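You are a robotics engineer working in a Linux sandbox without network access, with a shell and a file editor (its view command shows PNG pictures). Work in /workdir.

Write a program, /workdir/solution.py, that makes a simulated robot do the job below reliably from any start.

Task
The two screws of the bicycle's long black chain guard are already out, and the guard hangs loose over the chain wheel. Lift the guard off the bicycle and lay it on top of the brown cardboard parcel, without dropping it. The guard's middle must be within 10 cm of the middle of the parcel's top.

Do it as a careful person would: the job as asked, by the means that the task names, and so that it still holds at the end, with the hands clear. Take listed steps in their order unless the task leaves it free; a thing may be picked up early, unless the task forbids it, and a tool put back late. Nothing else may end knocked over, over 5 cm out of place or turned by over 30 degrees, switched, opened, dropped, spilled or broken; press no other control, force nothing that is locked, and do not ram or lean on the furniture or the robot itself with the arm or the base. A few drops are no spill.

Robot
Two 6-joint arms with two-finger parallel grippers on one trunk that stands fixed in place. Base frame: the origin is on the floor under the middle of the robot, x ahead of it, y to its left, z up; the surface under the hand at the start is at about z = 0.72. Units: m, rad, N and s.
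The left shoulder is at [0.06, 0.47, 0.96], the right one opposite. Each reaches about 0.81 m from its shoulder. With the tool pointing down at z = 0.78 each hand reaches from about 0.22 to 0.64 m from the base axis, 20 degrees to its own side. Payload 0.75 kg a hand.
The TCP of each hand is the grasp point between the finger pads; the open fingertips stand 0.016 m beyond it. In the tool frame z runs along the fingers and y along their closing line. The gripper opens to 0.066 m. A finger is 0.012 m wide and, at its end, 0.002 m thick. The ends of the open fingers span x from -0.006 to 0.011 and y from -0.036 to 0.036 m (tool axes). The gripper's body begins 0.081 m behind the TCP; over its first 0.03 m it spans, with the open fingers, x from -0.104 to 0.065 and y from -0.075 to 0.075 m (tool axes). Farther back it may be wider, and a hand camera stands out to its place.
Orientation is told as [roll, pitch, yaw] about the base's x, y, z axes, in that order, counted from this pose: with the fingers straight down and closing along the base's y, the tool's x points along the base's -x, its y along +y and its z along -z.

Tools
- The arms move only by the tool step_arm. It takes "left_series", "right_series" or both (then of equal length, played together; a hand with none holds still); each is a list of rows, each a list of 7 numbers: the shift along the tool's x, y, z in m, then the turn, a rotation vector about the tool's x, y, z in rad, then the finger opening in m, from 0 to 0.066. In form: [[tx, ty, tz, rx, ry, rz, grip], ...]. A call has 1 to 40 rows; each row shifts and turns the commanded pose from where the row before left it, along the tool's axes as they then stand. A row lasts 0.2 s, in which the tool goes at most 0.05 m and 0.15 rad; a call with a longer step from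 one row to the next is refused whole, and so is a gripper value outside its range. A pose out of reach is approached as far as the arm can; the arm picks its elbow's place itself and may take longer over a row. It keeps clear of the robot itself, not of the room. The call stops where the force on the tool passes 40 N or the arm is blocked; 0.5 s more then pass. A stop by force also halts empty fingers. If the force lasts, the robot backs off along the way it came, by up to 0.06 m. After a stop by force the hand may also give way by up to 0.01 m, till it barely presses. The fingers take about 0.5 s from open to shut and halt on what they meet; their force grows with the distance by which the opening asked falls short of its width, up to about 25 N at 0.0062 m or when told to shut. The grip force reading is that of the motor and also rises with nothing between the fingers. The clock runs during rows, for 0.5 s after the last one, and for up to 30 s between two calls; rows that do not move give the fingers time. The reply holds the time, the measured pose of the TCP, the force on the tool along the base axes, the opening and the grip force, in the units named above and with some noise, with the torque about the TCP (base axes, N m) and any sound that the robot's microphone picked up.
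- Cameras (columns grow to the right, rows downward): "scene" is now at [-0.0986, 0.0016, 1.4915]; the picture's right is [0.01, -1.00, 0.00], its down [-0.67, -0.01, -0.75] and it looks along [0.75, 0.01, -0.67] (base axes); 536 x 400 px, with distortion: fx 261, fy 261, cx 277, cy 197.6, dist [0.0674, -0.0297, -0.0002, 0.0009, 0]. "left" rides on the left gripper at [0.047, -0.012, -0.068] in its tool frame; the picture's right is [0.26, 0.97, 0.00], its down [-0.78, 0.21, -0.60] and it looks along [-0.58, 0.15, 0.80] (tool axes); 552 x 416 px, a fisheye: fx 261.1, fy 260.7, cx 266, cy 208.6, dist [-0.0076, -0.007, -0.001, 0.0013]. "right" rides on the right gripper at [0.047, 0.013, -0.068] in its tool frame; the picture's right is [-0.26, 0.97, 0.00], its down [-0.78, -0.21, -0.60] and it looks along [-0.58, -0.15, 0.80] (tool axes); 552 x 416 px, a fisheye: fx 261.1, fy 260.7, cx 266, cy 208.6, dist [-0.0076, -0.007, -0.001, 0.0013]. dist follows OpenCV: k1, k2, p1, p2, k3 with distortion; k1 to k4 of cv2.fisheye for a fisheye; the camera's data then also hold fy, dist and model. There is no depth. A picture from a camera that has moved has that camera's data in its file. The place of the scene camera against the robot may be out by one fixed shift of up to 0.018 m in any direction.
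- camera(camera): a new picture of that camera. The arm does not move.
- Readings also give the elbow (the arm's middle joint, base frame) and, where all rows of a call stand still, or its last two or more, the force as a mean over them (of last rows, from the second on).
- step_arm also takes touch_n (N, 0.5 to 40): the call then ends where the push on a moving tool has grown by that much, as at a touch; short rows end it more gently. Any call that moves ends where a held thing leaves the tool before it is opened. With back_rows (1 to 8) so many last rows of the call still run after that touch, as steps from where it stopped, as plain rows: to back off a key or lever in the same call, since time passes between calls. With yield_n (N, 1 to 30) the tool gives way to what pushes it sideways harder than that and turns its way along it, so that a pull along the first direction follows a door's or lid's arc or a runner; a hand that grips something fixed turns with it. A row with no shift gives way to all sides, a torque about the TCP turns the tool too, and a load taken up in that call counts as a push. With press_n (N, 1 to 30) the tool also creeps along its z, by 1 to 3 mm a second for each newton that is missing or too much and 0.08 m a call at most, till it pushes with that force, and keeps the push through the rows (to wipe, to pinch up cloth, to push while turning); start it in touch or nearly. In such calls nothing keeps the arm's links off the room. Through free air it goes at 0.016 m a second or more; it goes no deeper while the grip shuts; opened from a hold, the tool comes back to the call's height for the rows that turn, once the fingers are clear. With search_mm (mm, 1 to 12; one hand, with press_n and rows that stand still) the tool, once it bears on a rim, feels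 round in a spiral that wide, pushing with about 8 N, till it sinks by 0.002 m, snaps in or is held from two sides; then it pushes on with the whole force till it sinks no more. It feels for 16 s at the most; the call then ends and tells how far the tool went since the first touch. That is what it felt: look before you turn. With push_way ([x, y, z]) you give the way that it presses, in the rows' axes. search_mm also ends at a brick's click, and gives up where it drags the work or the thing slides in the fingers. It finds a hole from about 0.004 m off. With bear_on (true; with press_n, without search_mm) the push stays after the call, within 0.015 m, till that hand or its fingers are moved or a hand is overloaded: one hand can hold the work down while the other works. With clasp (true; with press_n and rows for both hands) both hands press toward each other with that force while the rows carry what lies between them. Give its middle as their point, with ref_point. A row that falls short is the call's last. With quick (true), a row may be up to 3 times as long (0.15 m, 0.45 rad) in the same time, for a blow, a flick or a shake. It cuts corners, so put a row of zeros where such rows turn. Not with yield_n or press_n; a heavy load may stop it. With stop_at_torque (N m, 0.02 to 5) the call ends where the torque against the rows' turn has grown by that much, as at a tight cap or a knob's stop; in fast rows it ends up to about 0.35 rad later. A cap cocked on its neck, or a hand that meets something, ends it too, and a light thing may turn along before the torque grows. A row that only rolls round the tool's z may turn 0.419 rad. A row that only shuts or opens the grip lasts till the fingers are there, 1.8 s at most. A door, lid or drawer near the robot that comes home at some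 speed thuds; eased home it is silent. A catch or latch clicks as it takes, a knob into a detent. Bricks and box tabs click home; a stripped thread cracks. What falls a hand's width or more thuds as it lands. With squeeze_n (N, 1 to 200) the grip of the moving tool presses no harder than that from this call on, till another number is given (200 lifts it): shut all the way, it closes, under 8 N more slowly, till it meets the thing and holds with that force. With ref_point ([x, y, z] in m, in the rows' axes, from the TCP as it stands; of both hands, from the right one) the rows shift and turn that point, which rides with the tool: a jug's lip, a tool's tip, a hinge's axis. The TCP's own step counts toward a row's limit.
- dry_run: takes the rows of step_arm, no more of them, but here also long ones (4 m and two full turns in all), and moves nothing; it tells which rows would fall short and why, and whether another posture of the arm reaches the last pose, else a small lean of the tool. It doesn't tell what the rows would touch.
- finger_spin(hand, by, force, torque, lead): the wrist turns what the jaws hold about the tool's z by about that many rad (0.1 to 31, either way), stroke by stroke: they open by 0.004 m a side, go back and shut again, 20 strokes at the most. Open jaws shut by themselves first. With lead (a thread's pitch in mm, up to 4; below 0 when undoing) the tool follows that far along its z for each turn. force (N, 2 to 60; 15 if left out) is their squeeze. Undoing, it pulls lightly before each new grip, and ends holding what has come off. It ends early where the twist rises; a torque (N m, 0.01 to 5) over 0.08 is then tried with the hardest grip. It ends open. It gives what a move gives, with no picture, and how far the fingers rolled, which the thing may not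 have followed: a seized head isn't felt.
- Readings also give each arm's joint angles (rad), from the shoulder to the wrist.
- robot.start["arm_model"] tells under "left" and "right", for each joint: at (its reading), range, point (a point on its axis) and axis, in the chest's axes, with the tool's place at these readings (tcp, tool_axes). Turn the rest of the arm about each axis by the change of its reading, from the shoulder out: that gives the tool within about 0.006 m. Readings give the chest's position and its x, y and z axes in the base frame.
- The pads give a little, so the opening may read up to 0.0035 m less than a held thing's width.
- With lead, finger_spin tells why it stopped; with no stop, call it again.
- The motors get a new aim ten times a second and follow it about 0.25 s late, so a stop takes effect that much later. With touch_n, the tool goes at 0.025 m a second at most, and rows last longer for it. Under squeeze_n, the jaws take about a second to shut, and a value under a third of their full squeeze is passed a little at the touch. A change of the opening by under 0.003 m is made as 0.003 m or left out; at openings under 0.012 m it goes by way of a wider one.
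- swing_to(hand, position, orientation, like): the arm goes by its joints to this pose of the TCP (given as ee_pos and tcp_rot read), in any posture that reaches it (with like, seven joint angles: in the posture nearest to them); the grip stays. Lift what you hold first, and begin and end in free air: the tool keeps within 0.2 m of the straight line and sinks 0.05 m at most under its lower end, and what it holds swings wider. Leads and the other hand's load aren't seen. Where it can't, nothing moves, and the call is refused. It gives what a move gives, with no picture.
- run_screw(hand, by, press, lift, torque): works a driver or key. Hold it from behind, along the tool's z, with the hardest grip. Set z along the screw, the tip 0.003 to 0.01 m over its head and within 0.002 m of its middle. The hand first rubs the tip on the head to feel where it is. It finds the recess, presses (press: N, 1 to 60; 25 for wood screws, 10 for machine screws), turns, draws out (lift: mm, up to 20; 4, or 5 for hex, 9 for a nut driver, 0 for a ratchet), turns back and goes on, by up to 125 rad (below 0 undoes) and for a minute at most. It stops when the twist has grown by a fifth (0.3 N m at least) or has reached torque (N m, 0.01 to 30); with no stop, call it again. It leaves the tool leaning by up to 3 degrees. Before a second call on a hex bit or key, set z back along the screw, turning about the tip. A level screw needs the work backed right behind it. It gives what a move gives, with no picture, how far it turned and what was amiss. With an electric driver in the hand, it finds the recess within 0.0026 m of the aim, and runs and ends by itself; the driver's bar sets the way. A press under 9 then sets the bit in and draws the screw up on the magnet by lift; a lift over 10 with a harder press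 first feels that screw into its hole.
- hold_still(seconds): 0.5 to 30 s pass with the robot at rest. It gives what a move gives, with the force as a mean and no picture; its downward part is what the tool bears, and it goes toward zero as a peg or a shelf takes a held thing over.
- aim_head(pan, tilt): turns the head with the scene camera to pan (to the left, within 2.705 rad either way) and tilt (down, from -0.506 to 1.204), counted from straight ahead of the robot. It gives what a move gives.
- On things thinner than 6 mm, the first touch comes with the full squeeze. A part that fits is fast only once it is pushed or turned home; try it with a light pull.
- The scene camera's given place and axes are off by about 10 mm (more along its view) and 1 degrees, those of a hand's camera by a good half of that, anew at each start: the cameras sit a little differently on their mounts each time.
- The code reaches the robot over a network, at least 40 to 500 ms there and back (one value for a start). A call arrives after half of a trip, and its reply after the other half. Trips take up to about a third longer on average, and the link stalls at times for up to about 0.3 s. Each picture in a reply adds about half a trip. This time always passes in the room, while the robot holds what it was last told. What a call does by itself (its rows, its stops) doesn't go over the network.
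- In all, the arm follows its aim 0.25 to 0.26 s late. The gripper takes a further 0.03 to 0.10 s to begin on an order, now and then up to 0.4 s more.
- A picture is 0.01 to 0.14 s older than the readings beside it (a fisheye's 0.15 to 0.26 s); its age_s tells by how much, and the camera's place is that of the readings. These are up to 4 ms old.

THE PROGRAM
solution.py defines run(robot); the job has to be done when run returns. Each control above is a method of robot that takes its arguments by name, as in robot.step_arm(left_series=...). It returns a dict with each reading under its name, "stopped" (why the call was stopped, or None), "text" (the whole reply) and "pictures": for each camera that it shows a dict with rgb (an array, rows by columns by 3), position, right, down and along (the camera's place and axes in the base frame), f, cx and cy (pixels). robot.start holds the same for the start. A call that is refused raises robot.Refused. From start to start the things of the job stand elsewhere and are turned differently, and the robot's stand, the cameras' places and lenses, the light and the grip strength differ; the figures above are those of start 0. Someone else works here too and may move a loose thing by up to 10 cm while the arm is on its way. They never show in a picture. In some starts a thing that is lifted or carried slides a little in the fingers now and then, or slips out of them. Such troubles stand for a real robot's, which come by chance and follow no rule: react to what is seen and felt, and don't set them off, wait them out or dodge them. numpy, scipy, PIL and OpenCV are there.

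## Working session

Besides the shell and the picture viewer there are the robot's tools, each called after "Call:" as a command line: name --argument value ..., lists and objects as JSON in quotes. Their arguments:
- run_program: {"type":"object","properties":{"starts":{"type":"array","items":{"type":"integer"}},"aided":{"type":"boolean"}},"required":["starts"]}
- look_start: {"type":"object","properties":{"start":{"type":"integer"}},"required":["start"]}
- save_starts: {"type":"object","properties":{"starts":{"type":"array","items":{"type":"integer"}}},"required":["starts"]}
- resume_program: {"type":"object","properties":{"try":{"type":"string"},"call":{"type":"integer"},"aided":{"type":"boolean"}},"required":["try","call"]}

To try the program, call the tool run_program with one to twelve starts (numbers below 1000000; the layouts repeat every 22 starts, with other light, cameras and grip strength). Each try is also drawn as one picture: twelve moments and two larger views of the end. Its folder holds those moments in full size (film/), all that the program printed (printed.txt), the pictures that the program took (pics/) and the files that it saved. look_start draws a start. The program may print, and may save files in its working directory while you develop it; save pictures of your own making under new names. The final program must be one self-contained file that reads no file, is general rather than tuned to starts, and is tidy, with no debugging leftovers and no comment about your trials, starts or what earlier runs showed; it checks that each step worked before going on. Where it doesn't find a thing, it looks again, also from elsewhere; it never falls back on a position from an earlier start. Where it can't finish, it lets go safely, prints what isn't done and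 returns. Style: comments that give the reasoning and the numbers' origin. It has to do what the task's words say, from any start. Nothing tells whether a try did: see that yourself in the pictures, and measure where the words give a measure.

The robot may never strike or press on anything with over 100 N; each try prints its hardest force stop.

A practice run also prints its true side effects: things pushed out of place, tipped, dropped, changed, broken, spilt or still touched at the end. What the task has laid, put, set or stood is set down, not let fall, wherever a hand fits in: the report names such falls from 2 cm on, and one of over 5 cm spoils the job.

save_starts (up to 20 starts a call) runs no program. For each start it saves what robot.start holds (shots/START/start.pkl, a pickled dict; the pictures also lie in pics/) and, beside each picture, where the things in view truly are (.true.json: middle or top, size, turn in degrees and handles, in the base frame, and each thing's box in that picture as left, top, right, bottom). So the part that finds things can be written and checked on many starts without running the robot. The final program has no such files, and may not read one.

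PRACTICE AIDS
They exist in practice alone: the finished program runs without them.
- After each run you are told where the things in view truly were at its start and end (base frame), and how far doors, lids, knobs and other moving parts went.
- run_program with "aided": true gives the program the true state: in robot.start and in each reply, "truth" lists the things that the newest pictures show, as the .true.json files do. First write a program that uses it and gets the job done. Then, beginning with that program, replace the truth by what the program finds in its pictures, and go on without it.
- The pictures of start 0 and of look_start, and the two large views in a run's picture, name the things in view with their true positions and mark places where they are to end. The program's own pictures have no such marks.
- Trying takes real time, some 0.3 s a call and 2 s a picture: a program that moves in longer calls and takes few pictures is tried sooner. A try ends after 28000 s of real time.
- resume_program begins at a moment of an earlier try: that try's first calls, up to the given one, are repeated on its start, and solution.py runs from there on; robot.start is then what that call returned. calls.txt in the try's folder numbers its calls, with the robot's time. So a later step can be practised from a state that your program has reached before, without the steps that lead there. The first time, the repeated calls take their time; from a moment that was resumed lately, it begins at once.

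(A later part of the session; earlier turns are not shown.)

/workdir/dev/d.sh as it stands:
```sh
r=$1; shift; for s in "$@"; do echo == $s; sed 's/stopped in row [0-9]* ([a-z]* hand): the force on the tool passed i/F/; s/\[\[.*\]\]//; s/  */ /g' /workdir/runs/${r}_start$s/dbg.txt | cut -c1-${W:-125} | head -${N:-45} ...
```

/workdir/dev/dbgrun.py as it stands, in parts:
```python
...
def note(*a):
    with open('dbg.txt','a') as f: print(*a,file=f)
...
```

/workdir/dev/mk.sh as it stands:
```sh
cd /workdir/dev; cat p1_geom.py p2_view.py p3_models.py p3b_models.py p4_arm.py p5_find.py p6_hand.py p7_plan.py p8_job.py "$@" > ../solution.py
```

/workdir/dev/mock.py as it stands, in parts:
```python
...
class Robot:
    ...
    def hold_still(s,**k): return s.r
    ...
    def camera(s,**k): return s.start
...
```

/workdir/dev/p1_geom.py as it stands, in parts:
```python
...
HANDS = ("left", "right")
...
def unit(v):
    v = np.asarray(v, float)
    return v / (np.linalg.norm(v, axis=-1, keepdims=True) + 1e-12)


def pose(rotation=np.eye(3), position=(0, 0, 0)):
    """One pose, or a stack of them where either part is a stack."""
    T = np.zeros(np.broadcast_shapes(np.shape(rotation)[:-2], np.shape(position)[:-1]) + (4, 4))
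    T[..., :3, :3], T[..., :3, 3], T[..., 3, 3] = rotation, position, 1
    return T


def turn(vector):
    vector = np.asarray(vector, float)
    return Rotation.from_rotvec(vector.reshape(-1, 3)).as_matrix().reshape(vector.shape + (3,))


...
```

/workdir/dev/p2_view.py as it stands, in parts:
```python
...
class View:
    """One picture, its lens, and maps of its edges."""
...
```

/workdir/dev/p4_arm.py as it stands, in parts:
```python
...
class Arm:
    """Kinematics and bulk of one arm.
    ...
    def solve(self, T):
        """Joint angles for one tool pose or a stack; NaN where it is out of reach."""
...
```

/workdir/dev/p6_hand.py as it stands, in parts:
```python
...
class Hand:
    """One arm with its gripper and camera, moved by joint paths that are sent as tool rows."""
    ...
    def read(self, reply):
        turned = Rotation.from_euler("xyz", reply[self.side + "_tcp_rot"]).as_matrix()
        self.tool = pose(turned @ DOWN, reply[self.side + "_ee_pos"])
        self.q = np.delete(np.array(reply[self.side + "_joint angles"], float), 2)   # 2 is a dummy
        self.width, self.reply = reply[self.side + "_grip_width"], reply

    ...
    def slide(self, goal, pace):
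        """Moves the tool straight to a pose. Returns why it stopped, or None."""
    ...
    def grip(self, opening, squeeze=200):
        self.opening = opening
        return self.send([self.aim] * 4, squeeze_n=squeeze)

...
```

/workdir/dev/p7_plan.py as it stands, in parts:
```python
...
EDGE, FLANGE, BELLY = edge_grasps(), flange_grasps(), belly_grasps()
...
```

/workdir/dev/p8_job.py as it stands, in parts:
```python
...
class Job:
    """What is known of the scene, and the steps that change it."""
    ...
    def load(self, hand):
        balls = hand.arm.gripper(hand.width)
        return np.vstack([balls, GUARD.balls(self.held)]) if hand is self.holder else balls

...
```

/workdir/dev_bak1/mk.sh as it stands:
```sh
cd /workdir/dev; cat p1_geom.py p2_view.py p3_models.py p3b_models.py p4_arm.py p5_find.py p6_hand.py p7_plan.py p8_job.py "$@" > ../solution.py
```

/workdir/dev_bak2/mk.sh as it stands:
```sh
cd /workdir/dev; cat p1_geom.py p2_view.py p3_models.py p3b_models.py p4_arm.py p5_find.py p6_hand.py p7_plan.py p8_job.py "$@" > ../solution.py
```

Call:
run_program --starts '[293,337]'

```text
start 293: the program ran to its end; ended at 254 s after 129 calls; force stops 16, the hardest at 40 N; side effects: chain guard is still touched; picture: runs/047_start293/film.png
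truly, at the start (base frame, m): chain guard middle [0.624, 0.162, 1.022], turned -47.0 degrees; parcel middle [0.685, -0.166, 0.795], turned -137.0 degrees; bicycle stand middle [0.411, 0.453, 0.887], turned to -0.0 degrees (shut 0.0, open 72.0); brown rag middle [0.467, 0.345, 0.735], its own corners [[0.486, 0.395, 0.721], [0.418, 0.438, 0.72], [0.439, 0.34, 0.721], [0.545, 0.351, 0.722]], 25% lying open; short screw middle [0.585, 0.376, 0.724], turned -15.0 degrees; stand catch middle [0.317, 0.432, 1.092], turned to -0.0 degrees (shut 0.0, open 90.0); pliers handle middle [0.637, 0.335, 0.729], turned to -0.0 degrees (shut -13.0, open 22.0); combination pliers middle [0.651, 0.36, 0.728], turned -45.0 degrees; rear sprocket middle [0.366, 0.433, 1.112], turned to -2.3 degrees (shut 0.0, open 360.0); rear wheel middle [0.399, 0.466, 1.112], turned to 0.0 degrees (shut 0.0, open 360.0); right pedal middle [0.552, 0.102, 0.942], turned to 0.0 degrees (shut 0.0, open 360.0)
truly, at the end (base frame, m): chain guard middle [0.377, 0.228, 0.801], turned -5.0 degrees; parcel middle [0.685, -0.166, 0.795], turned -137.0 degrees; stand catch middle [0.317, 0.432, 1.092], turned to -0.0 degrees (shut 0.0, open 90.0); rear sprocket middle [0.366, 0.432, 1.112], turned to -98.0 degrees (shut 0.0, open 360.0); rear wheel middle [0.399, 0.466, 1.112], turned to 0.0 degrees (shut 0.0, open 360.0); rear guard bracket middle [0.539, 0.238, 1.11], turned to -0.0 degrees (shut 0.0, open 0.0); bicycle stand middle [0.411, 0.453, 0.887], turned to -0.0 degrees (shut 0.0, open 72.0); rear brake stirrup middle [0.649, 0.213, 1.053], slid to -0.0 (shut 0.0, open 0.004)
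truly, parts that move: bicycle stand turns from 0 (shut) to 72 (open) degrees: -0 at the start, -0 to -0 on the way, -0 at the end; stand catch turns from 0 (shut) to 90 (open) degrees: -0 at the start, -0 to -0 on the way, -0 at the end; pliers handle turns from -13 (shut) to 22 (open) degrees: -0 at the start, -0 to -0 on the way, -0 at the end; rear sprocket turns from 0 (shut) to 360 (open) degrees: -2.3 at the start, -98 to -2.3 on the way, -98 at the end; rear wheel turns from 0 (shut) to 360 (open) degrees: 0 at the start, 0 to 0 on the way, 0 at the end; right pedal turns from 0 (shut) to 360 (open) degrees: 0 at the start, 0 to 0 on the way, 0 at the end; rear guard bracket turns from 0 (shut) to 0 (open) degrees: 0 at the start, 0 to 0 on the way, -0 at the end; rear brake stirrup slides from 0 (shut) to 4 (open) mm: -0 at the start, -0 to -0 on the way, -0 at the end
Setback: the guard did not come free
Setback: the guard is not where the hand expected it
Setback: the guard is not where the hand expected it
Not done: the guard was not seen lying on the parcel.

start 337: the program ran to its end; ended at 44 s after 10 calls; force stops 0; side effects: none; picture: runs/047_start337/film.png
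truly, at the start (base frame, m): chain guard middle [0.624, 0.162, 1.022], turned -47.0 degrees; parcel middle [0.685, -0.166, 0.795], turned -137.0 degrees; bicycle stand middle [0.411, 0.453, 0.887], turned to -0.0 degrees (shut 0.0, open 72.0); brown rag middle [0.467, 0.345, 0.735], its own corners [[0.486, 0.395, 0.721], [0.418, 0.438, 0.72], [0.439, 0.34, 0.721], [0.545, 0.351, 0.722]], 25% lying open; short screw middle [0.585, 0.376, 0.724], turned -15.0 degrees; stand catch middle [0.317, 0.432, 1.092], turned to -0.0 degrees (shut 0.0, open 90.0); pliers handle middle [0.637, 0.335, 0.729], turned to -0.0 degrees (shut -13.0, open 22.0); combination pliers middle [0.651, 0.36, 0.728], turned -45.0 degrees; rear sprocket middle [0.366, 0.433, 1.112], turned to -2.3 degrees (shut 0.0, open 360.0); rear wheel middle [0.399, 0.466, 1.112], turned to 0.0 degrees (shut 0.0, open 360.0); right pedal middle [0.552, 0.102, 0.942], turned to 0.0 degrees (shut 0.0, open 360.0)
truly, at the end (base frame, m): chain guard middle [0.624, 0.162, 1.022], turned -47.0 degrees; parcel middle [0.685, -0.166, 0.795], turned -137.0 degrees; bicycle stand middle [0.411, 0.453, 0.887], turned to -0.0 degrees (shut 0.0, open 72.0); brown rag middle [0.467, 0.345, 0.735], its own corners [[0.486, 0.395, 0.721], [0.418, 0.438, 0.72], [0.439, 0.34, 0.721], [0.545, 0.351, 0.722]], 25% lying open; short screw middle [0.585, 0.376, 0.724], turned -15.0 degrees; stand catch middle [0.317, 0.432, 1.092], turned to -0.0 degrees (shut 0.0, open 90.0); pliers handle middle [0.637, 0.335, 0.729], turned to -0.0 degrees (shut -13.0, open 22.0); combination pliers middle [0.651, 0.36, 0.728], turned -45.0 degrees; rear sprocket middle [0.366, 0.433, 1.112], turned to -2.3 degrees (shut 0.0,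 open 360.0); rear wheel middle [0.399, 0.466, 1.112], turned to 0.0 degrees (shut 0.0, open 360.0); right pedal middle [0.552, 0.102, 0.942], turned to 0.0 degrees (shut 0.0, open 360.0)
truly, parts that move: bicycle stand turns from 0 (shut) to 72 (open) degrees: -0 at the start, -0 to -0 on the way, -0 at the end; stand catch turns from 0 (shut) to 90 (open) degrees: -0 at the start, -0 to -0 on the way, -0 at the end; pliers handle turns from -13 (shut) to 22 (open) degrees: -0 at the start, -0 to -0 on the way, -0 at the end; rear sprocket turns from 0 (shut) to 360 (open) degrees: -2.3 at the start, -2.3 to -2.3 on the way, -2.3 at the end; rear wheel turns from 0 (shut) to 360 (open) degrees: 0 at the start, 0 to 0 on the way, 0 at the end; right pedal turns from 0 (shut) to 360 (open) degrees: 0 at the start, 0 to 0 on the way, 0 at the end
Setback: there is no free way for the arm
Setback: there is no free way for the arm
Setback: there is no free way for the arm
Not done: the guard was not seen lying on the parcel.
```

```bash
cd /workdir/dev; sh d.sh 047 293 337
```

```text
== 293
[0] survey [ 617 171 1032] [ 683 -159] s2.00 z-0.29 cr221
pick left E 54 [4.9 5.3 5.6 6.5 6.7 7.1]
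way m0.033 -21/14/64 -> -21/18/51 sp-13
[1] see 0.87 -4,118,116
[2] see 0.82 -6,92,101
[3] see 0.82 15,84,24
[4] see 0.72 34,62,13
 [ 1 2 -13] [0 1 0] w42
 [ 0 -3 -11] [1 1 0] w38
 ! t77 n7 row 4 F e42 p[ 629 131 1097] q[0.7, 0.52, 1.15, -1.14, 0.65, 0.61] f[ 12 -14 9]
 ! t79 n9 row 7 F e16 p[ 629 130 1094] q[0.71, 0.54, 1.12, -1.09, 0.68, 0.55] f[ 3 -6 6]
 F[ -9 -2 -20] [1 2 0] w34
 ! t81 n9 row 4 F e27 p[ 629 128 1095] q[0.71, 0.54, 1.1, -1.08, 0.7, 0.53] f[ 8 -11 8]
 ! t82 n15 row 6 F e26 p[ 629 127 1096] q[0.71, 0.55, 1.07, -1.05, 0.71, 0.49] f[ 6 -6 5]
 F[ -9 0 -33] [2 3 0] w34
 ! t84 n9 row 4 F e27 p[ 629 124 1098] q[0.72, 0.56, 1.05, -1.04, 0.73, 0.46] f[ 11 -13 8]
 ! t85 n15 row 6 F e26 p[ 630 123 1098] q[0.72, 0.57, 1.03, -1.01, 0.74, 0.43] f[ 7 -9 5]
 F[-14 2 -30] [3 3 0] w34
 ! t87 n9 row 4 F e29 p[ 630 120 1101] q[0.72, 0.58, 1.0, -1.01, 0.75, 0.4] f[ 13 -13 8]
 ! t88 n15 row 5 F e28 p[ 630 120 1101] q[0.72, 0.59, 0.98, -0.98, 0.77, 0.37] f[ 6 -6 5]
 F[-19 5 -27] [4 4 0] w34
SETBACK the guard did not come free
[5] survey [ 630 171 1003] [ 687 -147] s2.00 z-0.26 cr221
pick left E 53 [4.9 5.4 5.5 6.4]
[6] see 0.83 10,104,115
[7] see 0.82 -1,94,103
[8] see 0.80 16,87,25
[9] see 0.76 32,62,13
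 [ 1 2 -14] [0 1 1] w42
 [ 1 1 -22] [0 2 1] w40
 ! t145 n9 row 4 F e50 p[ 630 140 1071] q[0.69, 0.52, 1.24, -1.28, 0.61, 0.85] f[ 7 -9 4]
 ! t147 n13 row 7 F e23 p[ 629 139 1068] q[0.7, 0.53, 1.23, -1.25, 0.63, 0.81] f[-8 4 0]
 F[ -9 3 -29] [1 3 0] w34
 ! t148 n13 row 5 F e38 p[ 629 137 1068] q[0.7, 0.53, 1.22, -1.22, 0.65, 0.77] f[-2 -1 2]
 ! t150 n22 row 7 F e38 p[ 628 137 1068] q[0.7, 0.53, 1.2, -1.19, 0.65, 0.74] f[-4 3 1]
 F[-10 6 -45] [2 4 0] w34
 ! t152 n13 row 5 F e41 p[ 628 136 1067] q[0.7, 0.54, 1.19, -1.18, 0.67, 0.71] f[-3 0 3]
 ! t154 n23 row 8 F e38 p[ 630 133 1069] q[0.7, 0.55, 1.16, -1.15, 0.66, 0.71] f[ 6 -6 3]
 ! t156 n22 row 7 F e37 p[ 630 129 1069] q[0.71, 0.56, 1.14, -1.13, 0.68, 0.69] f[ 2 -4 2]
 ! t158 n22 row 9 F e37 p[ 631 127 1070] q[0.71, 0.57, 1.13, -1.13, 0.68, 0.69] f[-3 2 -2]
 F[-13 2 -42] [1 5 1] w29
 [ 0 1 -14] [1 1 0] w28
[10] hold 0.75 42,53,1 z30,-95,-8
[11] parcel 1.00 [ 0.694 -0.135 0.87 ] tilt0
cost inf
== 337
[0] survey [ 602 183 1030] [ 668 -148] s2.00 z-0.30 cr221
pick left E 53 [4.1 4.7 4.8 5.7 5.9]
SETBACK there is no free way for the arm
[1] survey [ 600 185 1029] [ 667 -145] s2.00 z-0.29 cr221
pick left E 53 [4.1 4.7 4.8 5.6 5.9]
SETBACK there is no free way for the arm
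[2] survey [ 601 185 1029] [ 667 -145] s2.00 z-0.29 cr221
pick left E 53 [4.1 4.7 4.8 5.6 5.9]
SETBACK there is no free way for the arm
```

```bash
cd /workdir/runs; python3 - <<'EOF'
import glob,re
for f in sorted(glob.glob('03[6-9]*/dbg.txt')+glob.glob('04*/dbg.txt')):
    L=[l for l in open(f).read().split('\n') if not l.startswith('  !')];o=[]
    for i,l in enumerate(L):
        if l.startswith('pick'): p=l.split('[')[0][5:]
        m=re.match(r' (.*)\[ *(-?\d+) +(-?\d+) +(-?\d+)\] \[[^]]*\] w(\d+)',l)
        if m and (o or ('see' in L[i-1] and int(m[5])>25)): o.append(f"{'F' if m[1].strip() else ''}{m[4]}/{m[5]}")
        elif o:
            s=int(re.findall(r'start(\d+)',f)[0]);print(f[:3],s,'L%d'%(s%22),p,' '.join(o),l[:30] if 'SET' in l else '');o=[]
EOF
```

```text
039 264 L0 left 42  -12/39 -21/36 10/31 6/31 3/31 
039 268 L4 left 45  -13/40 -23/38 8/31 3/31 4/31 
039 271 L7 left 24  -11/39 -11/36 9/31 2/31 -2/31 
039 273 L9 left 74  -14/45 -26/43 -19/40 9/32 5/32 
039 276 L12 left 44  -13/40 -20/37 12/32 8/32 -1/32 
039 278 L14 left 44  -10/38 -20/38 7/31 7/30 2/30 
039 281 L17 left 48  -15/42 -24/39 8/31 1/31 5/31 
039 283 L19 left 47  -12/39 -23/39 7/30 1/30 3/30 
040 290 L4 left E 45  -14/45 -7/37 F-18/35 F-17/29 -16/29 
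040 295 L9 left E 74  -13/44 -23/42 -19/39 10/30 6/29 
040 300 L14 left E 45  -13/40 -21/38 7/30 5/30 2/30 
040 303 L17 left E 75  -14/45 -26/43 6/32 0/32 7/32 
042 290 L4 left E 45  -11/41 -20/39 8/30 4/30 4/30 
042 293 L7 left E 50  -12/41 -5/35 -9/34 F-23/34 F-22/34 F-22/33 F-24/32 SETBACK the guard did not come
044 293 L7 left E 49  -9/40 -12/37 F-23/34 F-35/34 F-34/33 F-32/33 F-33/32 SETBACK the guard did not come
044 315 L7 left E 49  -11/40 -6/36 -6/35 -13/31 -9/31 
045 293 L7 left E 49  -9/40 -6/36 -7/34 F-20/34 F-20/34 F-20/33 -12/30 
047 293 L7 left E 54  -13/42 -11/38 F-20/34 F-33/34 F-30/34 F-27/34 SETBACK the guard did not come
047 293 L7 left E 53  -14/42 -22/40 F-29/34 F-45/34 F-42/29 -14/28 
```

```bash
cd /workdir/runs; sed -n 18,36p 047_start293/calls.txt | tr '\n' ';'; echo; grep -n "" 042_start290/calls.txt | sed -n 12,26p | tr '\n' ';'; ls ../dev/*.py | tr '\n' ' ' | sed 's/\.\.\/dev\///g'; cat 042_start290/dbg.txt | head -8
```

```text
18 61.9 s hold_still;19 62.0 s camera;20 64.8 s step_arm;21 65.9 s hold_still;22 65.9 s camera;23 68.5 s step_arm;24 70.6 s step_arm;25 72.2 s step_arm;26 74.7 s step_arm;27 76.1 s step_arm;28 77.4 s step_arm;29 79.3 s step_arm;30 80.7 s step_arm;31 82.4 s step_arm;32 83.8 s step_arm;33 85.4 s step_arm;34 86.7 s step_arm;35 88.3 s step_arm;36 90.2 s step_arm;
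12:12 23.0 s hold_still;13:13 23.2 s camera;14:14 28.8 s step_arm;15:15 29.9 s step_arm;16:16 31.1 s hold_still;17:17 31.2 s camera;18:18 34.6 s step_arm;19:19 35.8 s hold_still;20:20 36.0 s camera;21:21 39.0 s step_arm;22:22 45.3 s step_arm;23:23 47.5 s step_arm;24:24 49.6 s step_arm;25:25 51.1 s step_arm;26:26 54.1 s step_arm;b1.py base.py bk.py c1.py cl.py cl2.py data.py dbg.py dbgrun.py e1.py e10.py e11.py e12.py e13.py e14.py e15.py e16.py e17.py e18.py e19.py e2.py e20.py e21.py e22.py e23.py e3.py e4.py e5.py e6.py e7.py e8.py e9.py ed.py f1.py f2.py f3.py fing.py fing2.py g1.py g2.py g2b.py h1.py hdr.py l5.py l5b.py l7.py l7b.py l8.py lp.py m2.py m3.py m4.py mock.py mont.py mv.py mv2.py mv3.py ov.py p1_geom.py p2_view.py p3_models.py p3b_models.py p4_arm.py p5_find.py p6_hand.py p7_plan.py p8_job.py pl.py r1.py r2.py r3.py r4.py r5.py r6.py r7.py r8.py r9.py s5.py sfm.py t1.py t2.py t3.py t4.py t5.py tf.py tg.py tg2.py tp.py v7.py vb.py vf.py vl.py vm.py vz.py vz2.py x1.py xh.py xh_.py xp.py [0] survey [ 610  120 1041] [ 474 -125] s2.00 z-0.29 cr221
pick left E 45 [3.5 3.9 4.  4.9 5.1 4.9]
[1] see 0.89 34,129,103
[2] see 0.84 20,107,104
[3] see 0.75 28,92,27
[4] see 0.77 36,67,15
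 [  0   3 -11] [1 2 1] w41
 [  2   1 -20] [1 2 0] w39
```

```bash
cd /workdir/dev; cat >> dbgrun.py <<'EOF'
class Counting:
    def __init__(s,r): s.r=r;s.n=0;s.start=r.start;s.Refused=r.Refused
    def __getattr__(s,k):
        def f(**a):
            s.n+=1;return getattr(s.r,k)(**a)
        return f
SNAPS=[];JOB=[]
def snap(tag):
    j=JOB[0];F=[EDGE,FLANGE,BELLY,None]
    SNAPS.append(dict(tag=tag,call=j.robot.n,hands=[{k:getattr(h,k) for k in 'aim opening home bias slack mount stated'.split()} for h in j.hands],
        job={k:getattr(j,k) for k in 'bicycle parcel guard crank held offset'.split()},family=F.index(j.family),holder=j.hands.index(j.holder) if j.holder else None,
        before=j.before and (j.before.lens,j.before.place,j.before.usable),args=ARGS[:]))
    pickle.dump(SNAPS,open('snaps.pkl','wb'));note(f'#{j.robot.n} {tag}')
ARGS=[]
def _wrap(cls,name,when=lambda *a,**k:True):
    f=getattr(cls,name)
    def g(self,*a,**k):
        if name=='grasp': ARGS[:]=[self.hands.index(a[0]),[EDGE,FLANGE,BELLY].index(a[1]),a[2]]
        elif when(*a,**k): snap(name)
        return f(self,*a,**k)
    setattr(cls,name,g)
_wrap(Hand,'grip',lambda o,s=200:o==0 and s<100);_wrap(Job,'hand_over');_wrap(Job,'lay');_wrap(Job,'grasp')
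_init=Job.__init__
def _i(self,robot): JOB[:]=[self];_init(self,Counting(robot))
Job.__init__=_i
def restore(robot,run,call):
    s=[s for s in pickle.load(open(f'/workdir/runs/{run}/snaps.pkl','rb')) if s['call']==call][0];F=[EDGE,FLANGE,BELLY,None]
    j=Job.__new__(Job);JOB[:]=[j];j.robot=Counting(robot);j.hands=[];rep=robot.hold_still(seconds=.5) if 'left_ee_pos' not in robot.start else robot.start
    for side,d in zip(HANDS,s['hands']):
        h=Hand.__new__(Hand);h.robot,h.side,h.arm=j.robot,side,Arm(side);h.__dict__.update(d);h.read(rep);j.hands.append(h)
    j.__dict__.update(s['job']);j.family=F[s['family']];j.holder=None if s['holder'] is None else j.hands[s['holder']];j.before=None
    if s['before']: j.before=View(s['before'][0]);j.before.place,j.before.usable=s['before'][1:]
    a=s['args'];return j,(a and (j.hands[a[0]],F[a[1]],a[2]))
EOF
cat > x2.py <<'EOF'
def _stop(self,hand): raise SystemError
Job.unhook=_stop
_run=run
def run(robot):
    try: _run(robot)
    except SystemError: pass
EOF
sh mk.sh dbgrun.py x2.py; sed -n 1,152p p5_find.py
```

```text
# ---------------------------------------------------------------- finding things

def standing(xs, ys, yaws, T=np.eye(4)):
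    """All poses that T takes when it is turned about the vertical and shifted over a grid."""
    x, y, yaw = (grid.ravel() for grid in np.meshgrid(xs, ys, yaws))
    return pose(about(Z, yaw), np.column_stack([x, y, 0 * x])) @ T


def upright(T, height):
    """T set level at this height."""
    return pose(turn(np.arctan2(T[1, 0], T[0, 0]) * Z), [*T[:2, 3], height])


def leaders(poses, merits, count, apart):
    """The best poses, leaving out those within `apart` (m) of a better one."""
    marks, merits, best = apply(poses, np.array([[-0.2, 0, 0], [0.2, 0, 0]])), merits.copy(), []
    for _ in range(count):
        i = merits.argmax()
        best.append(poses[i])
        merits[np.linalg.norm(marks - marks[i], axis=-1).max(1) < apart] = -np.inf
    return best


def sampled(view, chart, poses, points):
    """Mean of a chart over a model's points, for each of many poses."""
    return np.concatenate([chart[view.cell(view.project(apply(part, points)))].mean(1)
                           for part in np.array_split(poses, len(poses) // 4000 + 1)])


def dark_streaks(view, width):
    """1 where the picture is much darker than its surroundings within `width` px."""
    disc = cv2.getStructuringElement(cv2.MORPH_ELLIPSE, (width, width))
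    around = cv2.morphologyEx(view.grey, cv2.MORPH_CLOSE, disc)
    return np.clip(3 * (1 - view.grey / (around + 0.05)) - 0.9, 0, 1) * (view.grey < 0.45)


def find_bicycle(view, last=None):
    """The bicycle's pose, from its dark tubes and tyres; `last` unless another fits far better."""
    still = 0 if last is None else align(view, BICYCLE, last, [0.005] * 3 + [0.01] * 3, Bicycle.CRANK, (3, 2), 400)[1]
    if still > 0.55:
        return last
    streaks = dark_streaks(view, 27)
    chart = np.where(view.usable, cv2.GaussianBlur(streaks, (0, 0), 5), 0.15)
    poses = standing(np.arange(0.3, 1.1, 0.04), np.arange(-0.9, 0.9, 0.03), np.radians(np.arange(-170, -9, 4)))
    # The guard's side has to face the robot; seen end on, the bicycle would fit any one streak.
    poses = poses[(unit(poses[:, :2, 3] - view.eye[:2]) * poses[:, :2, 1]).sum(1) > 0.3]
    fits = [align(view, BICYCLE, T, [0.03, 0.03, 0.012, 0.015, 0.015, 0.05], Bicycle.CRANK, swarm=1200)
            for T in leaders(poses, sampled(view, chart, poses, BICYCLE.spine), 4, 0.08)]
    T, support = max(fits, key=lambda fit: fit[1])
    if support < max(0.42, 1.4 * still):
        return last
    # It stands level; a tilt in the fit is the camera's, so only the crank's place is kept.
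    return upright(pose(T[:3, :3], apply(T, Bicycle.CRANK)), 0)


def find_parcel(view):
    """The pose of the parcel's top: the box that covers most cardboard and least counter."""
    count, _, boxes, middles = cv2.connectedComponentsWithStats((view.cardboard > 0.5).astype(np.uint8))
    worth = (view.cardboard - (1 - view.cardboard) * np.clip((view.grey - 0.4) * 5, 0, 1)) * view.usable
    worth = np.ascontiguousarray(worth[::2, ::2], np.float32)

    def cover(corners):
        mask = np.zeros(worth.shape, np.uint8)
        cv2.fillConvexPoly(mask, cv2.convexHull(np.int32(np.clip(corners, -999, 999) * 4)), 1, shift=3)
        return cv2.mean(worth, mask)[0] * cv2.countNonZero(mask)

    best, most = None, 0
    for blob in 1 + np.argsort(-boxes[1:, 4])[:2]:
        ray = view.rays(middles[blob])[0]
        if ray[2] > -0.2:
            continue
        x, y, _ = view.eye + ray * (TABLE + 0.7 * Parcel.HEIGHT - view.eye[2]) / ray[2]
        near = np.arange(-0.1, 0.101, 0.02)
        poses = standing(x + near, y + near, np.radians(np.arange(0, 180, 12)),
                         pose(position=(TABLE + Parcel.HEIGHT) * Z))
        merits = [cover(corners) for corners in view.project(apply(poses, PARCEL.corners))]
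        if max(merits) > most:
            best, most = poses[np.argmax(merits)], max(merits)
    if best is None:
        return None
    T, support = align(view, PARCEL, best, [0.015, 0.015, 0.005, 0.015, 0.015, 0.1], swarm=1000)
    return upright(T, TABLE + Parcel.HEIGHT) if support > 0.45 else None


def known_dark(view, bicycle, before=None):
    """1 where the bicycle is, or where an earlier picture already showed something dark."""
    known = np.zeros(view.grey.shape, np.uint8)
    for u, v in view.project(BICYCLE.balls(bicycle)[:, :3]):
        cv2.circle(known, (int(u), int(v)), 5, 1, -1)
    if before is None:
        return known
    # The head only turns between pictures, so any likely distance maps one onto the other.
    rays = view.rays(np.indices(known.shape)[::-1].reshape(2, -1).T)
    cells = before.cell(before.project(view.eye + 0.85 * rays))
    dark = cv2.dilate(dark_streaks(before, 45) * (1 - before.cardboard), np.ones((5, 5))) > 0.3
    return np.where(before.usable[cells], dark[cells], known.ravel()).reshape(known.shape)


def find_crank(view, bicycle, last):
    """The crank's angle: where a dark arm and pedal show that the frame does not account for."""
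    chart = cv2.GaussianBlur(dark_streaks(view, 27), (0, 0), 2)
    chart[(known_dark(view, bicycle) > 0) | (view.usable == 0)] = 0.3
    turns = np.radians(np.arange(-90, 91, 3))
    merits = [sum(sampled(view, chart, bicycle[None], along(corners, 0.01)[0][-10:])[0]
                  for corners, _ in BICYCLE.crank(last + by)) for by in turns]
    return last + turns[np.argmax(merits - 0.15 * np.abs(turns))]


def find_guard(view, bicycle, parcel, last, before):
    """The guard on the bicycle, about where it last was, or lying anywhere: (score, pose).

    The score adds darkness and edges, up to 1 each; other things get some 1.2 at best.
    """
    T, support = align(view, LIT_GUARD, bicycle @ Bicycle.HANGING, [0.012] * 3 + [0.04, 0.03, 0.03], swarm=1200)
    if support > 0.62:
        return 2, T
    # Its glossy hollow side looks grey, so off the cardboard a little darkness is enough.
    dark = cv2.GaussianBlur(np.minimum(dark_streaks(view, 45) * (3 - 2 * view.cardboard), 1), (0, 0), 1.5)
    known = known_dark(view, bicycle, before)
    inside = np.where(view.usable, np.where(known, 0.4 * dark, dark), 0.3)
    outside = dark * view.usable * (1 - known)
    fringe = np.vstack([GUARD.sheet[::12, 0] + 0.02 * GUARD.sheet[::12, 2] * [1, 1, 0],
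                        GUARD.bend[::12, 0] + 0.025 * GUARD.bend[::12, 2]])
    fringe = fringe[[cv2.pointPolygonTest(GUARD.plate, tuple(p[:2]), True) < -0.01 for p in fringe]]

    def merit(poses):
        """Dark within the outline and none just outside it; and not in or behind the parcel."""
        sight = apply(poses, GUARD.inside[::8])[:, :, None]
        sight = sight + np.arange(0, 0.3, 0.05)[:, None] * unit(view.eye - sight)
        hidden = (box_gap(sight, *PARCEL.box(parcel)) < -0.025).any(2).mean(1)
        return sampled(view, inside, poses, GUARD.inside[::2]) - 0.7 * sampled(view, outside, poses, fringe) - hidden

    # Height, and (roll, pitch): face up, face down or on its flange on the counter; leaning on
    # something; or on the parcel, where face up it rests like a roof.
    rests = ((0.02, [(0, 0), (180, 0), (-90, 0)]), (0.09, product((0, 180), (-25, 0, 25))),
             (Parcel.HEIGHT + 0.012, [(20, 0), (180, 0)]))
    spots, starts = standing(np.arange(0.16, 1, 0.015), np.arange(-0.9, 0.9, 0.015), [0]), []
    for height, attitudes in rests:
        places = shifted(spots, (TABLE + height) * Z)
        places = places[np.argsort(-sampled(view, inside, places, 0.01 * np.eye(3)))[:300]]
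        for attitude in attitudes:
            tilted = pose(Rotation.from_euler("xy", attitude, degrees=True).as_matrix()) @ pose(position=-Guard.WEIGHT)
            poses = (places[:, None] @ standing([0], [0], np.radians(np.arange(0, 360, 5)), tilted)).reshape(-1, 4, 4)
            poses = poses[np.argsort(-sampled(view, inside, poses, GUARD.inside[::4]))[:2000]]
            starts += leaders(poses, merit(poses), 2, 0.1)
    starts = np.array(starts)
    starts = list(starts[np.argsort(-merit(starts))[:12]]) + ([] if last is None else [last])
    fits = [align(view, GUARD, T, [0.012] * 3 + [0.2, 0.1, 0.06], swarm=1000) for T in starts]
    scores = merit(np.array([T for T, _ in fits])) + [support for _, support in fits]
    return scores.max(), fits[scores.argmax()][0]
```

Call:
run_program --starts '[293,290]'

```text
start 293: the program ran to its end; ended at 62 s after 24 calls; force stops 0; side effects: chain guard is still touched; picture: runs/048_start293/film.png
truly, at the start (base frame, m): chain guard middle [0.624, 0.162, 1.022], turned -47.0 degrees; parcel middle [0.685, -0.166, 0.795], turned -137.0 degrees; bicycle stand middle [0.411, 0.453, 0.887], turned to -0.0 degrees (shut 0.0, open 72.0); brown rag middle [0.467, 0.345, 0.735], its own corners [[0.486, 0.395, 0.721], [0.418, 0.438, 0.72], [0.439, 0.34, 0.721], [0.545, 0.351, 0.722]], 25% lying open; short screw middle [0.585, 0.376, 0.724], turned -15.0 degrees; stand catch middle [0.317, 0.432, 1.092], turned to -0.0 degrees (shut 0.0, open 90.0); pliers handle middle [0.637, 0.335, 0.729], turned to -0.0 degrees (shut -13.0, open 22.0); combination pliers middle [0.651, 0.36, 0.728], turned -45.0 degrees; rear sprocket middle [0.366, 0.433, 1.112], turned to -2.3 degrees (shut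 0.0, open 360.0); rear wheel middle [0.399, 0.466, 1.112], turned to 0.0 degrees (shut 0.0, open 360.0); right pedal middle [0.552, 0.102, 0.942], turned to 0.0 degrees (shut 0.0, open 360.0)
truly, at the end (base frame, m): chain guard middle [0.624, 0.161, 1.021], turned -47.0 degrees; parcel middle [0.685, -0.166, 0.795], turned -137.0 degrees; rear brake stirrup middle [0.649, 0.213, 1.053], slid to -0.0 (shut 0.0, open 0.004); pedal crank middle [0.744, 0.103, 1.058], turned to -1.3 degrees (shut 0.0, open 360.0); rear guard bracket middle [0.539, 0.238, 1.11], turned to -0.0 degrees (shut 0.0, open 0.0); right pedal middle [0.552, 0.101, 0.941], turned to 0.0 degrees (shut 0.0, open 360.0); left pedal middle [0.953, 0.123, 1.175], turned to 0.0 degrees (shut 0.0, open 360.0); long brake rod middle [0.865, -0.033, 1.269], slid to -0.0 (shut -0.001, open 0.005); bicycle middle [0.592, 0.273, 1.34], turned -45.0 degrees; rear sprocket middle [0.366, 0.432, 1.112], turned to -3.1 degrees (shut 0.0, open 360.0); pliers handle middle [0.637, 0.335, 0.729], turned to -0.0 degrees (shut -13.0, open 22.0); rear wheel middle [0.399, 0.466, 1.112], turned to 0.0 degrees (shut 0.0, open 360.0); combination pliers middle [0.651, 0.36, 0.728], turned -45.0 degrees; bicycle stand middle [0.411, 0.453, 0.887], turned to -0.0 degrees (shut 0.0, open 72.0); short screw middle [0.585, 0.376, 0.724], turned -15.0 degrees; brown rag middle [0.467, 0.345, 0.735], its own corners [[0.486, 0.395, 0.721], [0.418, 0.438, 0.72], [0.439, 0.34, 0.721], [0.545, 0.351, 0.722]], 25% lying open
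truly, parts that move: bicycle stand turns from 0 (shut) to 72 (open) degrees: -0 at the start, -0 to -0 on the way, -0 at the end; stand catch turns from 0 (shut) to 90 (open) degrees: -0 at the start, -0 to -0 on the way, -0 at the end; pliers handle turns from -13 (shut) to 22 (open) degrees: -0 at the start, -0 to -0 on the way, -0 at the end; rear sprocket turns from 0 (shut) to 360 (open) degrees: -2.3 at the start, -3.1 to -2.3 on the way, -3.1 at the end; rear wheel turns from 0 (shut) to 360 (open) degrees: 0 at the start, 0 to 0 on the way, 0 at the end; right pedal turns from 0 (shut) to 360 (open) degrees: 0 at the start, 0 to 0 on the way, 0 at the end; rear guard bracket turns from 0 (shut) to 0 (open) degrees: 0 at the start, 0 to 0 on the way, -0 at the end; rear brake stirrup slides from 0 (shut) to 4 (open) mm: -0 at the start, -0 to -0 on the way, -0 at the end

start 290: the program ran to its end; ended at 42 s after 21 calls; force stops 0; side effects: bicycle is still touched; crank is still touched; chain guard is still touched; picture: runs/048_start290/film.png
truly, at the start (base frame, m): chain guard middle [0.605, 0.123, 1.022], turned -92.0 degrees; parcel middle [0.456, -0.118, 0.795], turned 30.0 degrees; stand catch middle [0.58, 0.531, 1.092], turned to -0.0 degrees (shut 0.0, open 90.0); rear sprocket middle [0.615, 0.497, 1.112], turned to -2.3 degrees (shut 0.0, open 360.0); rear wheel middle [0.662, 0.497, 1.112], turned to 0.0 degrees (shut 0.0, open 360.0); front wheel middle [0.622, -0.621, 1.063], turned to -0.6 degrees (shut 0.0, open 360.0); rear guard bracket middle [0.599, 0.237, 1.11], turned to 0.0 degrees (shut 0.0, open 0.0); front brake stirrup middle [0.639, -0.448, 1.407], slid to -0.0 (shut 0.0, open 0.004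)
truly, at the end (base frame, m): chain guard middle [0.605, 0.123, 1.022], turned -92.0 degrees; parcel middle [0.456, -0.118, 0.795], turned 30.0 degrees; rear brake stirrup middle [0.66, 0.142, 1.053], slid to -0.0 (shut 0.0, open 0.004); pedal crank middle [0.649, -0.003, 1.058], turned to -1.4 degrees (shut 0.0, open 360.0); right pedal middle [0.512, 0.131, 0.941], turned to 0.0 degrees (shut 0.0, open 360.0); left pedal middle [0.811, -0.137, 1.175], turned to 0.0 degrees (shut 0.0, open 360.0); long brake rod middle [0.639, -0.185, 1.269], slid to -0.0 (shut -0.001, open 0.005); front wheel middle [0.622, -0.621, 1.063], turned to -0.6 degrees (shut 0.0, open 360.0); bicycle middle [0.662, 0.224, 1.34], turned -90.0 degrees; pliers handle middle [0.737, 0.236, 0.729], turned to -0.0 degrees (shut -13.0, open 22.0); rear sprocket middle [0.615, 0.497, 1.112], turned to -3.3 degrees (shut 0.0, open 360.0); rear wheel middle [0.662, 0.497, 1.112], turned to 0.0 degrees (shut 0.0, open 360.0); front brake stirrup middle [0.639, -0.448, 1.407], slid to -0.0 (shut 0.0, open 0.004); combination pliers middle [0.765, 0.244, 0.728], turned -90.0 degrees; bicycle stand middle [0.661, 0.48, 0.887], turned to -0.0 degrees (shut 0.0, open 72.0); brown rag middle [0.624, 0.364, 0.735], its own corners [[0.673, 0.385, 0.721], [0.655, 0.465, 0.72], [0.601, 0.38, 0.721], [0.684, 0.313, 0.722]], 25% lying open
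truly, parts that move: stand catch turns from 0 (shut) to 90 (open) degrees: -0 at the start, -0 to -0 on the way, -0 at the end; rear sprocket turns from 0 (shut) to 360 (open) degrees: -2.3 at the start, -3.3 to -2.3 on the way, -3.3 at the end; rear wheel turns from 0 (shut) to 360 (open) degrees: 0 at the start, 0 to 0 on the way, 0 at the end; front wheel turns from 0 (shut) to 360 (open) degrees: -0.6 at the start, -0.6 to -0.6 on the way, -0.6 at the end; rear guard bracket turns from 0 (shut) to 0 (open) degrees: 0 at the start, 0 to 0 on the way, 0 at the end; front brake stirrup slides from 0 (shut) to 4 (open) mm: -0 at the start, -0 to -0 on the way, -0 at the end; right pedal turns from 0 (shut) to 360 (open) degrees: 0 at the start, 0 to 0 on the way, 0 at the end; rear brake stirrup slides from 0 (shut) to 4 (open) mm: -0 at the start, -0 to -0 on the way, -0 at the end
```

```bash
cd /workdir/dev; sh d.sh 048 293 290
```

```text
== 293
[0] survey [ 617 172 1031] [ 683 -159] s2.00 z-0.29 cr221
pick left E 53 [4.7 5.1 5.9 6.1 6.7 7.2]
way m0.033 -19/1/34 -> -19/21/50 sp-9
[1] see 0.84 -1,124,121
[2] see 0.82 -2,95,102
[3] see 0.73 19,88,24
[4] see 0.74 34,62,14
#23 grip
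== 290
[0] survey [ 618 119 1038] [ 474 -125] s2.00 z-0.29 cr221
pick left E 49 [3.5 4. 4. 4.5 4.7]
[1] see 0.87 32,123,99
[2] see 0.86 21,106,104
[3] see 0.73 28,90,28
[4] see 0.76 37,66,15
#20 grip
```

```bash
cd /workdir/dev; cat > x3.py <<'EOF'
def run(robot):
    j,(h,fam,n)=restore(robot,*SRC);B=j.bicycle;g0=h.tool;A=np.array([B[:3,0],unit(Z-j.guard[2,2]*j.guard[:3,2]),-B[:3,1]]);R=np.array([B[:3,0],-B[:3,1],Z])
    def tr():
        t={t['name']:t for t in robot.camera(camera='scene')['truth']};return t['chain guard'],t.get('pedal crank',{}).get('now')
    c0=np.array(tr()[0]['centre']);Hand.send=_send;sq=None
    for a,u,w,un,s in STEPS:
        if s!=sq: h.grip(0,s);sq=s
        Rr=turn(-np.radians(un)*j.guard[:3,0]);goal=pose(Rr@g0[:3,:3],g0[:3,3]+np.array([a,u,w])/1000@A)
        st=h.slide(goal,Hand.SLOW);g,cr=tr()
        note([a,u,w,un,s],'F' if st else '-','hand',np.round(1000*np.linalg.solve(A.T,h.tool[:3,3]-g0[:3,3])).astype(int),f'w{h.width*1000:.0f} f{np.linalg.norm(h.reply[h.side+"_contact_force"]):.0f}','g(ah,out,z)',np.round(1000*R@(g['centre']-c0)).astype(int),g['yaw'],g['tilt'],g['foot_top_z'],cr)
EOF
cat > v.sh <<'EOF'
echo "SRC=('$1',$2);STEPS=$3" > xv.py; sh mk.sh dbgrun.py x3.py xv.py
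EOF
sh v.sh 048_start293 23 "[(0,0,0,0,15),(0,15,3,0,15),(5,30,8,0,15),(12,40,16,0,15),(16,50,25,0,15),(16,55,35,0,200),(16,60,60,0,200)]"
```

```text
(no output)
```

Call:
resume_program --try "048_start293" --call 23 --aided true

```text
start 293: the program ran to its end; ended at 76 s after 17 calls; force stops 0; side effects: chain guard is still touched; picture: runs/049_start293/film.png
truly, at the start (base frame, m): chain guard middle [0.624, 0.162, 1.022], turned -47.0 degrees; parcel middle [0.685, -0.166, 0.795], turned -137.0 degrees; bicycle stand middle [0.411, 0.453, 0.887], turned to -0.0 degrees (shut 0.0, open 72.0); brown rag middle [0.467, 0.345, 0.735], its own corners [[0.486, 0.395, 0.721], [0.418, 0.438, 0.72], [0.439, 0.34, 0.721], [0.545, 0.351, 0.722]], 25% lying open; short screw middle [0.585, 0.376, 0.724], turned -15.0 degrees; stand catch middle [0.317, 0.432, 1.092], turned to -0.0 degrees (shut 0.0, open 90.0); pliers handle middle [0.637, 0.335, 0.729], turned to -0.0 degrees (shut -13.0, open 22.0); combination pliers middle [0.651, 0.36, 0.728], turned -45.0 degrees; rear sprocket middle [0.366, 0.433, 1.112], turned to -2.3 degrees (shut 0.0, open 360.0); rear wheel middle [0.399, 0.466, 1.112], turned to 0.0 degrees (shut 0.0, open 360.0); right pedal middle [0.552, 0.102, 0.942], turned to 0.0 degrees (shut 0.0, open 360.0)
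truly, at the end (base frame, m): chain guard middle [0.595, 0.119, 1.074], turned -43.0 degrees; parcel middle [0.685, -0.166, 0.795], turned -137.0 degrees; rear guard bracket middle [0.539, 0.238, 1.11], turned to -0.0 degrees (shut 0.0, open 0.0); pedal crank middle [0.744, 0.103, 1.058], turned to -2.2 degrees (shut 0.0, open 360.0); right pedal middle [0.554, 0.1, 0.939], turned to 0.0 degrees (shut 0.0, open 360.0); long brake rod middle [0.866, -0.033, 1.269], slid to -0.0 (shut -0.001, open 0.005); bicycle middle [0.592, 0.273, 1.34], turned -45.0 degrees; left pedal middle [0.952, 0.124, 1.177], turned to 0.0 degrees (shut 0.0, open 360.0); rear sprocket middle [0.366, 0.432, 1.112], turned to -5.3 degrees (shut 0.0, open 360.0); rear wheel middle [0.399, 0.466, 1.112], turned to 0.0 degrees (shut 0.0, open 360.0)
truly, parts that move: bicycle stand turns from 0 (shut) to 72 (open) degrees: -0 at the start, -0 to -0 on the way, -0 at the end; stand catch turns from 0 (shut) to 90 (open) degrees: -0 at the start, -0 to -0 on the way, -0 at the end; pliers handle turns from -13 (shut) to 22 (open) degrees: -0 at the start, -0 to -0 on the way, -0 at the end; rear sprocket turns from 0 (shut) to 360 (open) degrees: -2.3 at the start, -5.3 to -2.3 on the way, -5.3 at the end; rear wheel turns from 0 (shut) to 360 (open) degrees: 0 at the start, 0 to 0 on the way, 0 at the end; right pedal turns from 0 (shut) to 360 (open) degrees: 0 at the start, 0 to 0 on the way, 0 at the end; rear guard bracket turns from 0 (shut) to 0 (open) degrees: 0 at the start, 0 to 0 on the way, -0 at the end; rear brake stirrup slides from 0 (shut) to 4 (open) mm: -0 at the start, -0 to -0 on the way, -0 at the end
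```

```bash
cd /workdir/runs; cat $(ls -d 049*)/dbg.txt
```

```text
#0 grip
[0, 0, 0, 0, 15] - hand [1 0 0] w43 f20 g(ah,out,z) [ 1  1 -1] -47.0 107 [0.865, 1.178] -1.4
[0, 15, 3, 0, 15] - hand [-1  2  2] w42 f12 g(ah,out,z) [ 0  1 -1] -47.0 107 [0.865, 1.178] -2.0
[5, 30, 8, 0, 15] - hand [ 3 24 10] w35 f30 g(ah,out,z) [-2 -1 18] -50.0 120 [0.904, 1.175] -2.2
[12, 40, 16, 0, 15] - hand [12 42 18] w35 f33 g(ah,out,z) [ 4  8 37] -49.0 122 [0.932, 1.186] -2.2
[16, 50, 25, 0, 15] - hand [17 52 30] w34 f29 g(ah,out,z) [ 8 25 45] -46.0 122 [0.937, 1.197] -2.2
[16, 55, 35, 0, 200] - hand [16 58 33] w31 f21 g(ah,out,z) [11 24 50] -43.0 128 [0.921, 1.224] -2.2
[16, 60, 60, 0, 200] - hand [15 59 59] w31 f32 g(ah,out,z) [10 51 52] -43.0 128 [0.923, 1.226] -2.2
```

```bash
cd /workdir/dev; sh v.sh 048_start290 20 "[(0,0,0,0,15),(0,15,3,0,15),(5,30,8,0,15),(12,40,16,0,15),(16,50,25,0,15),(16,55,35,0,200),(16,60,60,0,200)]"
```

```text
(no output)
```

Call:
resume_program --try "048_start290" --call 20 --aided true

```text
start 290: the program ran to its end; ended at 68 s after 18 calls; force stops 2, the hardest at 40 N; side effects: chain guard is still touched; picture: runs/050_start290/film.png
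truly, at the start (base frame, m): chain guard middle [0.605, 0.123, 1.022], turned -92.0 degrees; parcel middle [0.456, -0.118, 0.795], turned 30.0 degrees; stand catch middle [0.58, 0.531, 1.092], turned to -0.0 degrees (shut 0.0, open 90.0); rear sprocket middle [0.615, 0.497, 1.112], turned to -2.3 degrees (shut 0.0, open 360.0); rear wheel middle [0.662, 0.497, 1.112], turned to 0.0 degrees (shut 0.0, open 360.0); front wheel middle [0.622, -0.621, 1.063], turned to -0.6 degrees (shut 0.0, open 360.0); rear guard bracket middle [0.599, 0.237, 1.11], turned to 0.0 degrees (shut 0.0, open 0.0); front brake stirrup middle [0.639, -0.448, 1.407], slid to -0.0 (shut 0.0, open 0.004)
truly, at the end (base frame, m): chain guard middle [0.554, 0.108, 1.084], turned -92.0 degrees; parcel middle [0.456, -0.118, 0.795], turned 30.0 degrees; pedal crank middle [0.649, -0.003, 1.058], turned to -20.3 degrees (shut 0.0, open 360.0); rear brake stirrup middle [0.659, 0.142, 1.053], slid to -0.0 (shut 0.0, open 0.004); rear guard bracket middle [0.599, 0.237, 1.11], turned to -0.0 degrees (shut 0.0, open 0.0); lower bell crank middle [0.638, -0.066, 1.101], turned to -0.0 degrees (shut -1.0, open 5.0); front guard bracket middle [0.608, -0.1, 1.087], turned to 0.0 degrees (shut 0.0, open 0.0); right pedal middle [0.512, 0.086, 0.904], turned to 0.0 degrees (shut 0.0, open 360.0); long brake rod middle [0.639, -0.185, 1.269], slid to -0.0 (shut -0.001, open 0.005); bicycle middle [0.662, 0.224, 1.34], turned -90.0 degrees; left pedal middle [0.811, -0.092, 1.212], turned to 0.0 degrees (shut 0.0, open 360.0); front wheel middle [0.622, -0.621, 1.062], turned to -0.6 degrees (shut 0.0, open 360.0); front brake stirrup middle [0.639, -0.448, 1.406], slid to -0.0 (shut 0.0, open 0.004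); rear sprocket middle [0.615, 0.497, 1.112], turned to -48.6 degrees (shut 0.0, open 360.0); rear wheel middle [0.662, 0.497, 1.112], turned to 0.0 degrees (shut 0.0, open 360.0)
truly, parts that move: stand catch turns from 0 (shut) to 90 (open) degrees: -0 at the start, -0 to -0 on the way, -0 at the end; rear sprocket turns from 0 (shut) to 360 (open) degrees: -2.3 at the start, -48.6 to -2.3 on the way, -48.6 at the end; rear wheel turns from 0 (shut) to 360 (open) degrees: 0 at the start, 0 to 0 on the way, 0 at the end; front wheel turns from 0 (shut) to 360 (open) degrees: -0.6 at the start, -0.6 to -0.6 on the way, -0.6 at the end; rear guard bracket turns from 0 (shut) to 0 (open) degrees: 0 at the start, 0 to 0 on the way, -0 at the end; front brake stirrup slides from 0 (shut) to 4 (open) mm: -0 at the start, -0 to -0 on the way, -0 at the end; right pedal turns from 0 (shut) to 360 (open) degrees: 0 at the start, 0 to 0 on the way, 0 at the end; rear brake stirrup slides from 0 (shut) to 4 (open) mm: -0 at the start, -0 to -0 on the way, -0 at the end
```

```bash
cd /workdir/runs; cat $(ls -d 050*)/dbg.txt
```

```text
#0 grip
[0, 0, 0, 0, 15] - hand [ 3 -1  2] w46 f14 g(ah,out,z) [ 0 -1  0] -92.0 106 [0.865, 1.178] -1.4
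[0, 15, 3, 0, 15] - hand [0 1 5] w42 f21 g(ah,out,z) [0 0 0] -92.0 106 [0.865, 1.178] -1.6
[5, 30, 8, 0, 15] - hand [0 4 6] w41 f21 g(ah,out,z) [0 0 0] -92.0 107 [0.866, 1.178] -1.9
[12, 40, 16, 0, 15] - hand [1 7 8] w39 f31 g(ah,out,z) [0 0 1] -92.0 108 [0.867, 1.178] -2.9
[16, 50, 25, 0, 15] F hand [ 1 10 12] w36 f9 g(ah,out,z) [-1 -1  1] -94.0 113 [0.87, 1.177] -11.0
[16, 55, 35, 0, 200] - hand [ 9 32 32] w31 f30 g(ah,out,z) [ 0 10 31] -94.0 130 [0.932, 1.174] -20.3
[16, 60, 60, 0, 200] - hand [22 65 64] w31 f25 g(ah,out,z) [15 51 62] -92.0 130 [0.952, 1.215] -20.3
```

```bash
cd /workdir/dev; sh v.sh 048_start290 20 "[(0,0,0,0,8),(0,15,-6,0,8),(3,30,-6,0,8),(12,40,8,0,15),(16,50,22,0,15),(16,55,35,0,200),(16,60,60,0,200)]"
```

```text
(no output)
```

Call:
resume_program --try "048_start290" --call 20 --aided true

```text
start 290: the program ran to its end; ended at 60 s after 18 calls; force stops 0; side effects: none; picture: runs/051_start290/film.png
truly, at the start (base frame, m): chain guard middle [0.605, 0.123, 1.022], turned -92.0 degrees; parcel middle [0.456, -0.118, 0.795], turned 30.0 degrees; stand catch middle [0.58, 0.531, 1.092], turned to -0.0 degrees (shut 0.0, open 90.0); rear sprocket middle [0.615, 0.497, 1.112], turned to -2.3 degrees (shut 0.0, open 360.0); rear wheel middle [0.662, 0.497, 1.112], turned to 0.0 degrees (shut 0.0, open 360.0); front wheel middle [0.622, -0.621, 1.063], turned to -0.6 degrees (shut 0.0, open 360.0); rear guard bracket middle [0.599, 0.237, 1.11], turned to 0.0 degrees (shut 0.0, open 0.0); front brake stirrup middle [0.639, -0.448, 1.407], slid to -0.0 (shut 0.0, open 0.004)
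truly, at the end (base frame, m): chain guard middle [0.602, 0.112, 1.01], turned -91.0 degrees; parcel middle [0.456, -0.118, 0.795], turned 30.0 degrees; pedal crank middle [0.648, -0.003, 1.058], turned to -1.3 degrees (shut 0.0, open 360.0); rear brake stirrup middle [0.659, 0.142, 1.053], slid to -0.0 (shut 0.0, open 0.004); lower bell crank middle [0.637, -0.066, 1.101], turned to -0.0 degrees (shut -1.0, open 5.0); right pedal middle [0.512, 0.131, 0.941], turned to 0.0 degrees (shut 0.0, open 360.0); front guard bracket middle [0.607, -0.1, 1.087], turned to 0.0 degrees (shut 0.0, open 0.0); long brake rod middle [0.638, -0.185, 1.269], slid to -0.0 (shut -0.001, open 0.005); bicycle middle [0.661, 0.224, 1.34], turned -90.0 degrees; front wheel middle [0.621, -0.621, 1.062], turned to -0.6 degrees (shut 0.0, open 360.0); left pedal middle [0.811, -0.137, 1.175], turned to 0.0 degrees (shut 0.0, open 360.0); front brake stirrup middle [0.638, -0.448, 1.406], slid to -0.0 (shut 0.0, open 0.004); rear sprocket middle [0.614, 0.497, 1.112], turned to -3.2 degrees (shut 0.0, open 360.0); rear wheel middle [0.661, 0.497, 1.112], turned to 0.3 degrees (shut 0.0, open 360.0)
truly, parts that move: stand catch turns from 0 (shut) to 90 (open) degrees: -0 at the start, -0 to -0 on the way, -0 at the end; rear sprocket turns from 0 (shut) to 360 (open) degrees: -2.3 at the start, -3.2 to -2.3 on the way, -3.2 at the end; rear wheel turns from 0 (shut) to 360 (open) degrees: 0 at the start, 0 to 0.3 on the way, 0.3 at the end; front wheel turns from 0 (shut) to 360 (open) degrees: -0.6 at the start, -0.6 to -0.6 on the way, -0.6 at the end; rear guard bracket turns from 0 (shut) to 0 (open) degrees: 0 at the start, 0 to 0 on the way, -0 at the end; front brake stirrup slides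 from 0 (shut) to 4 (open) mm: -0 at the start, -0 to -0 on the way, -0 at the end; rear brake stirrup slides from 0 (shut) to 4 (open) mm: -0 at the start, -0 to -0 on the way, -0 at the end; pedal crank turns from 0 (shut) to 360 (open) degrees: -1 at the start, -1.3 to -1 on the way, -1.3 at the end
```

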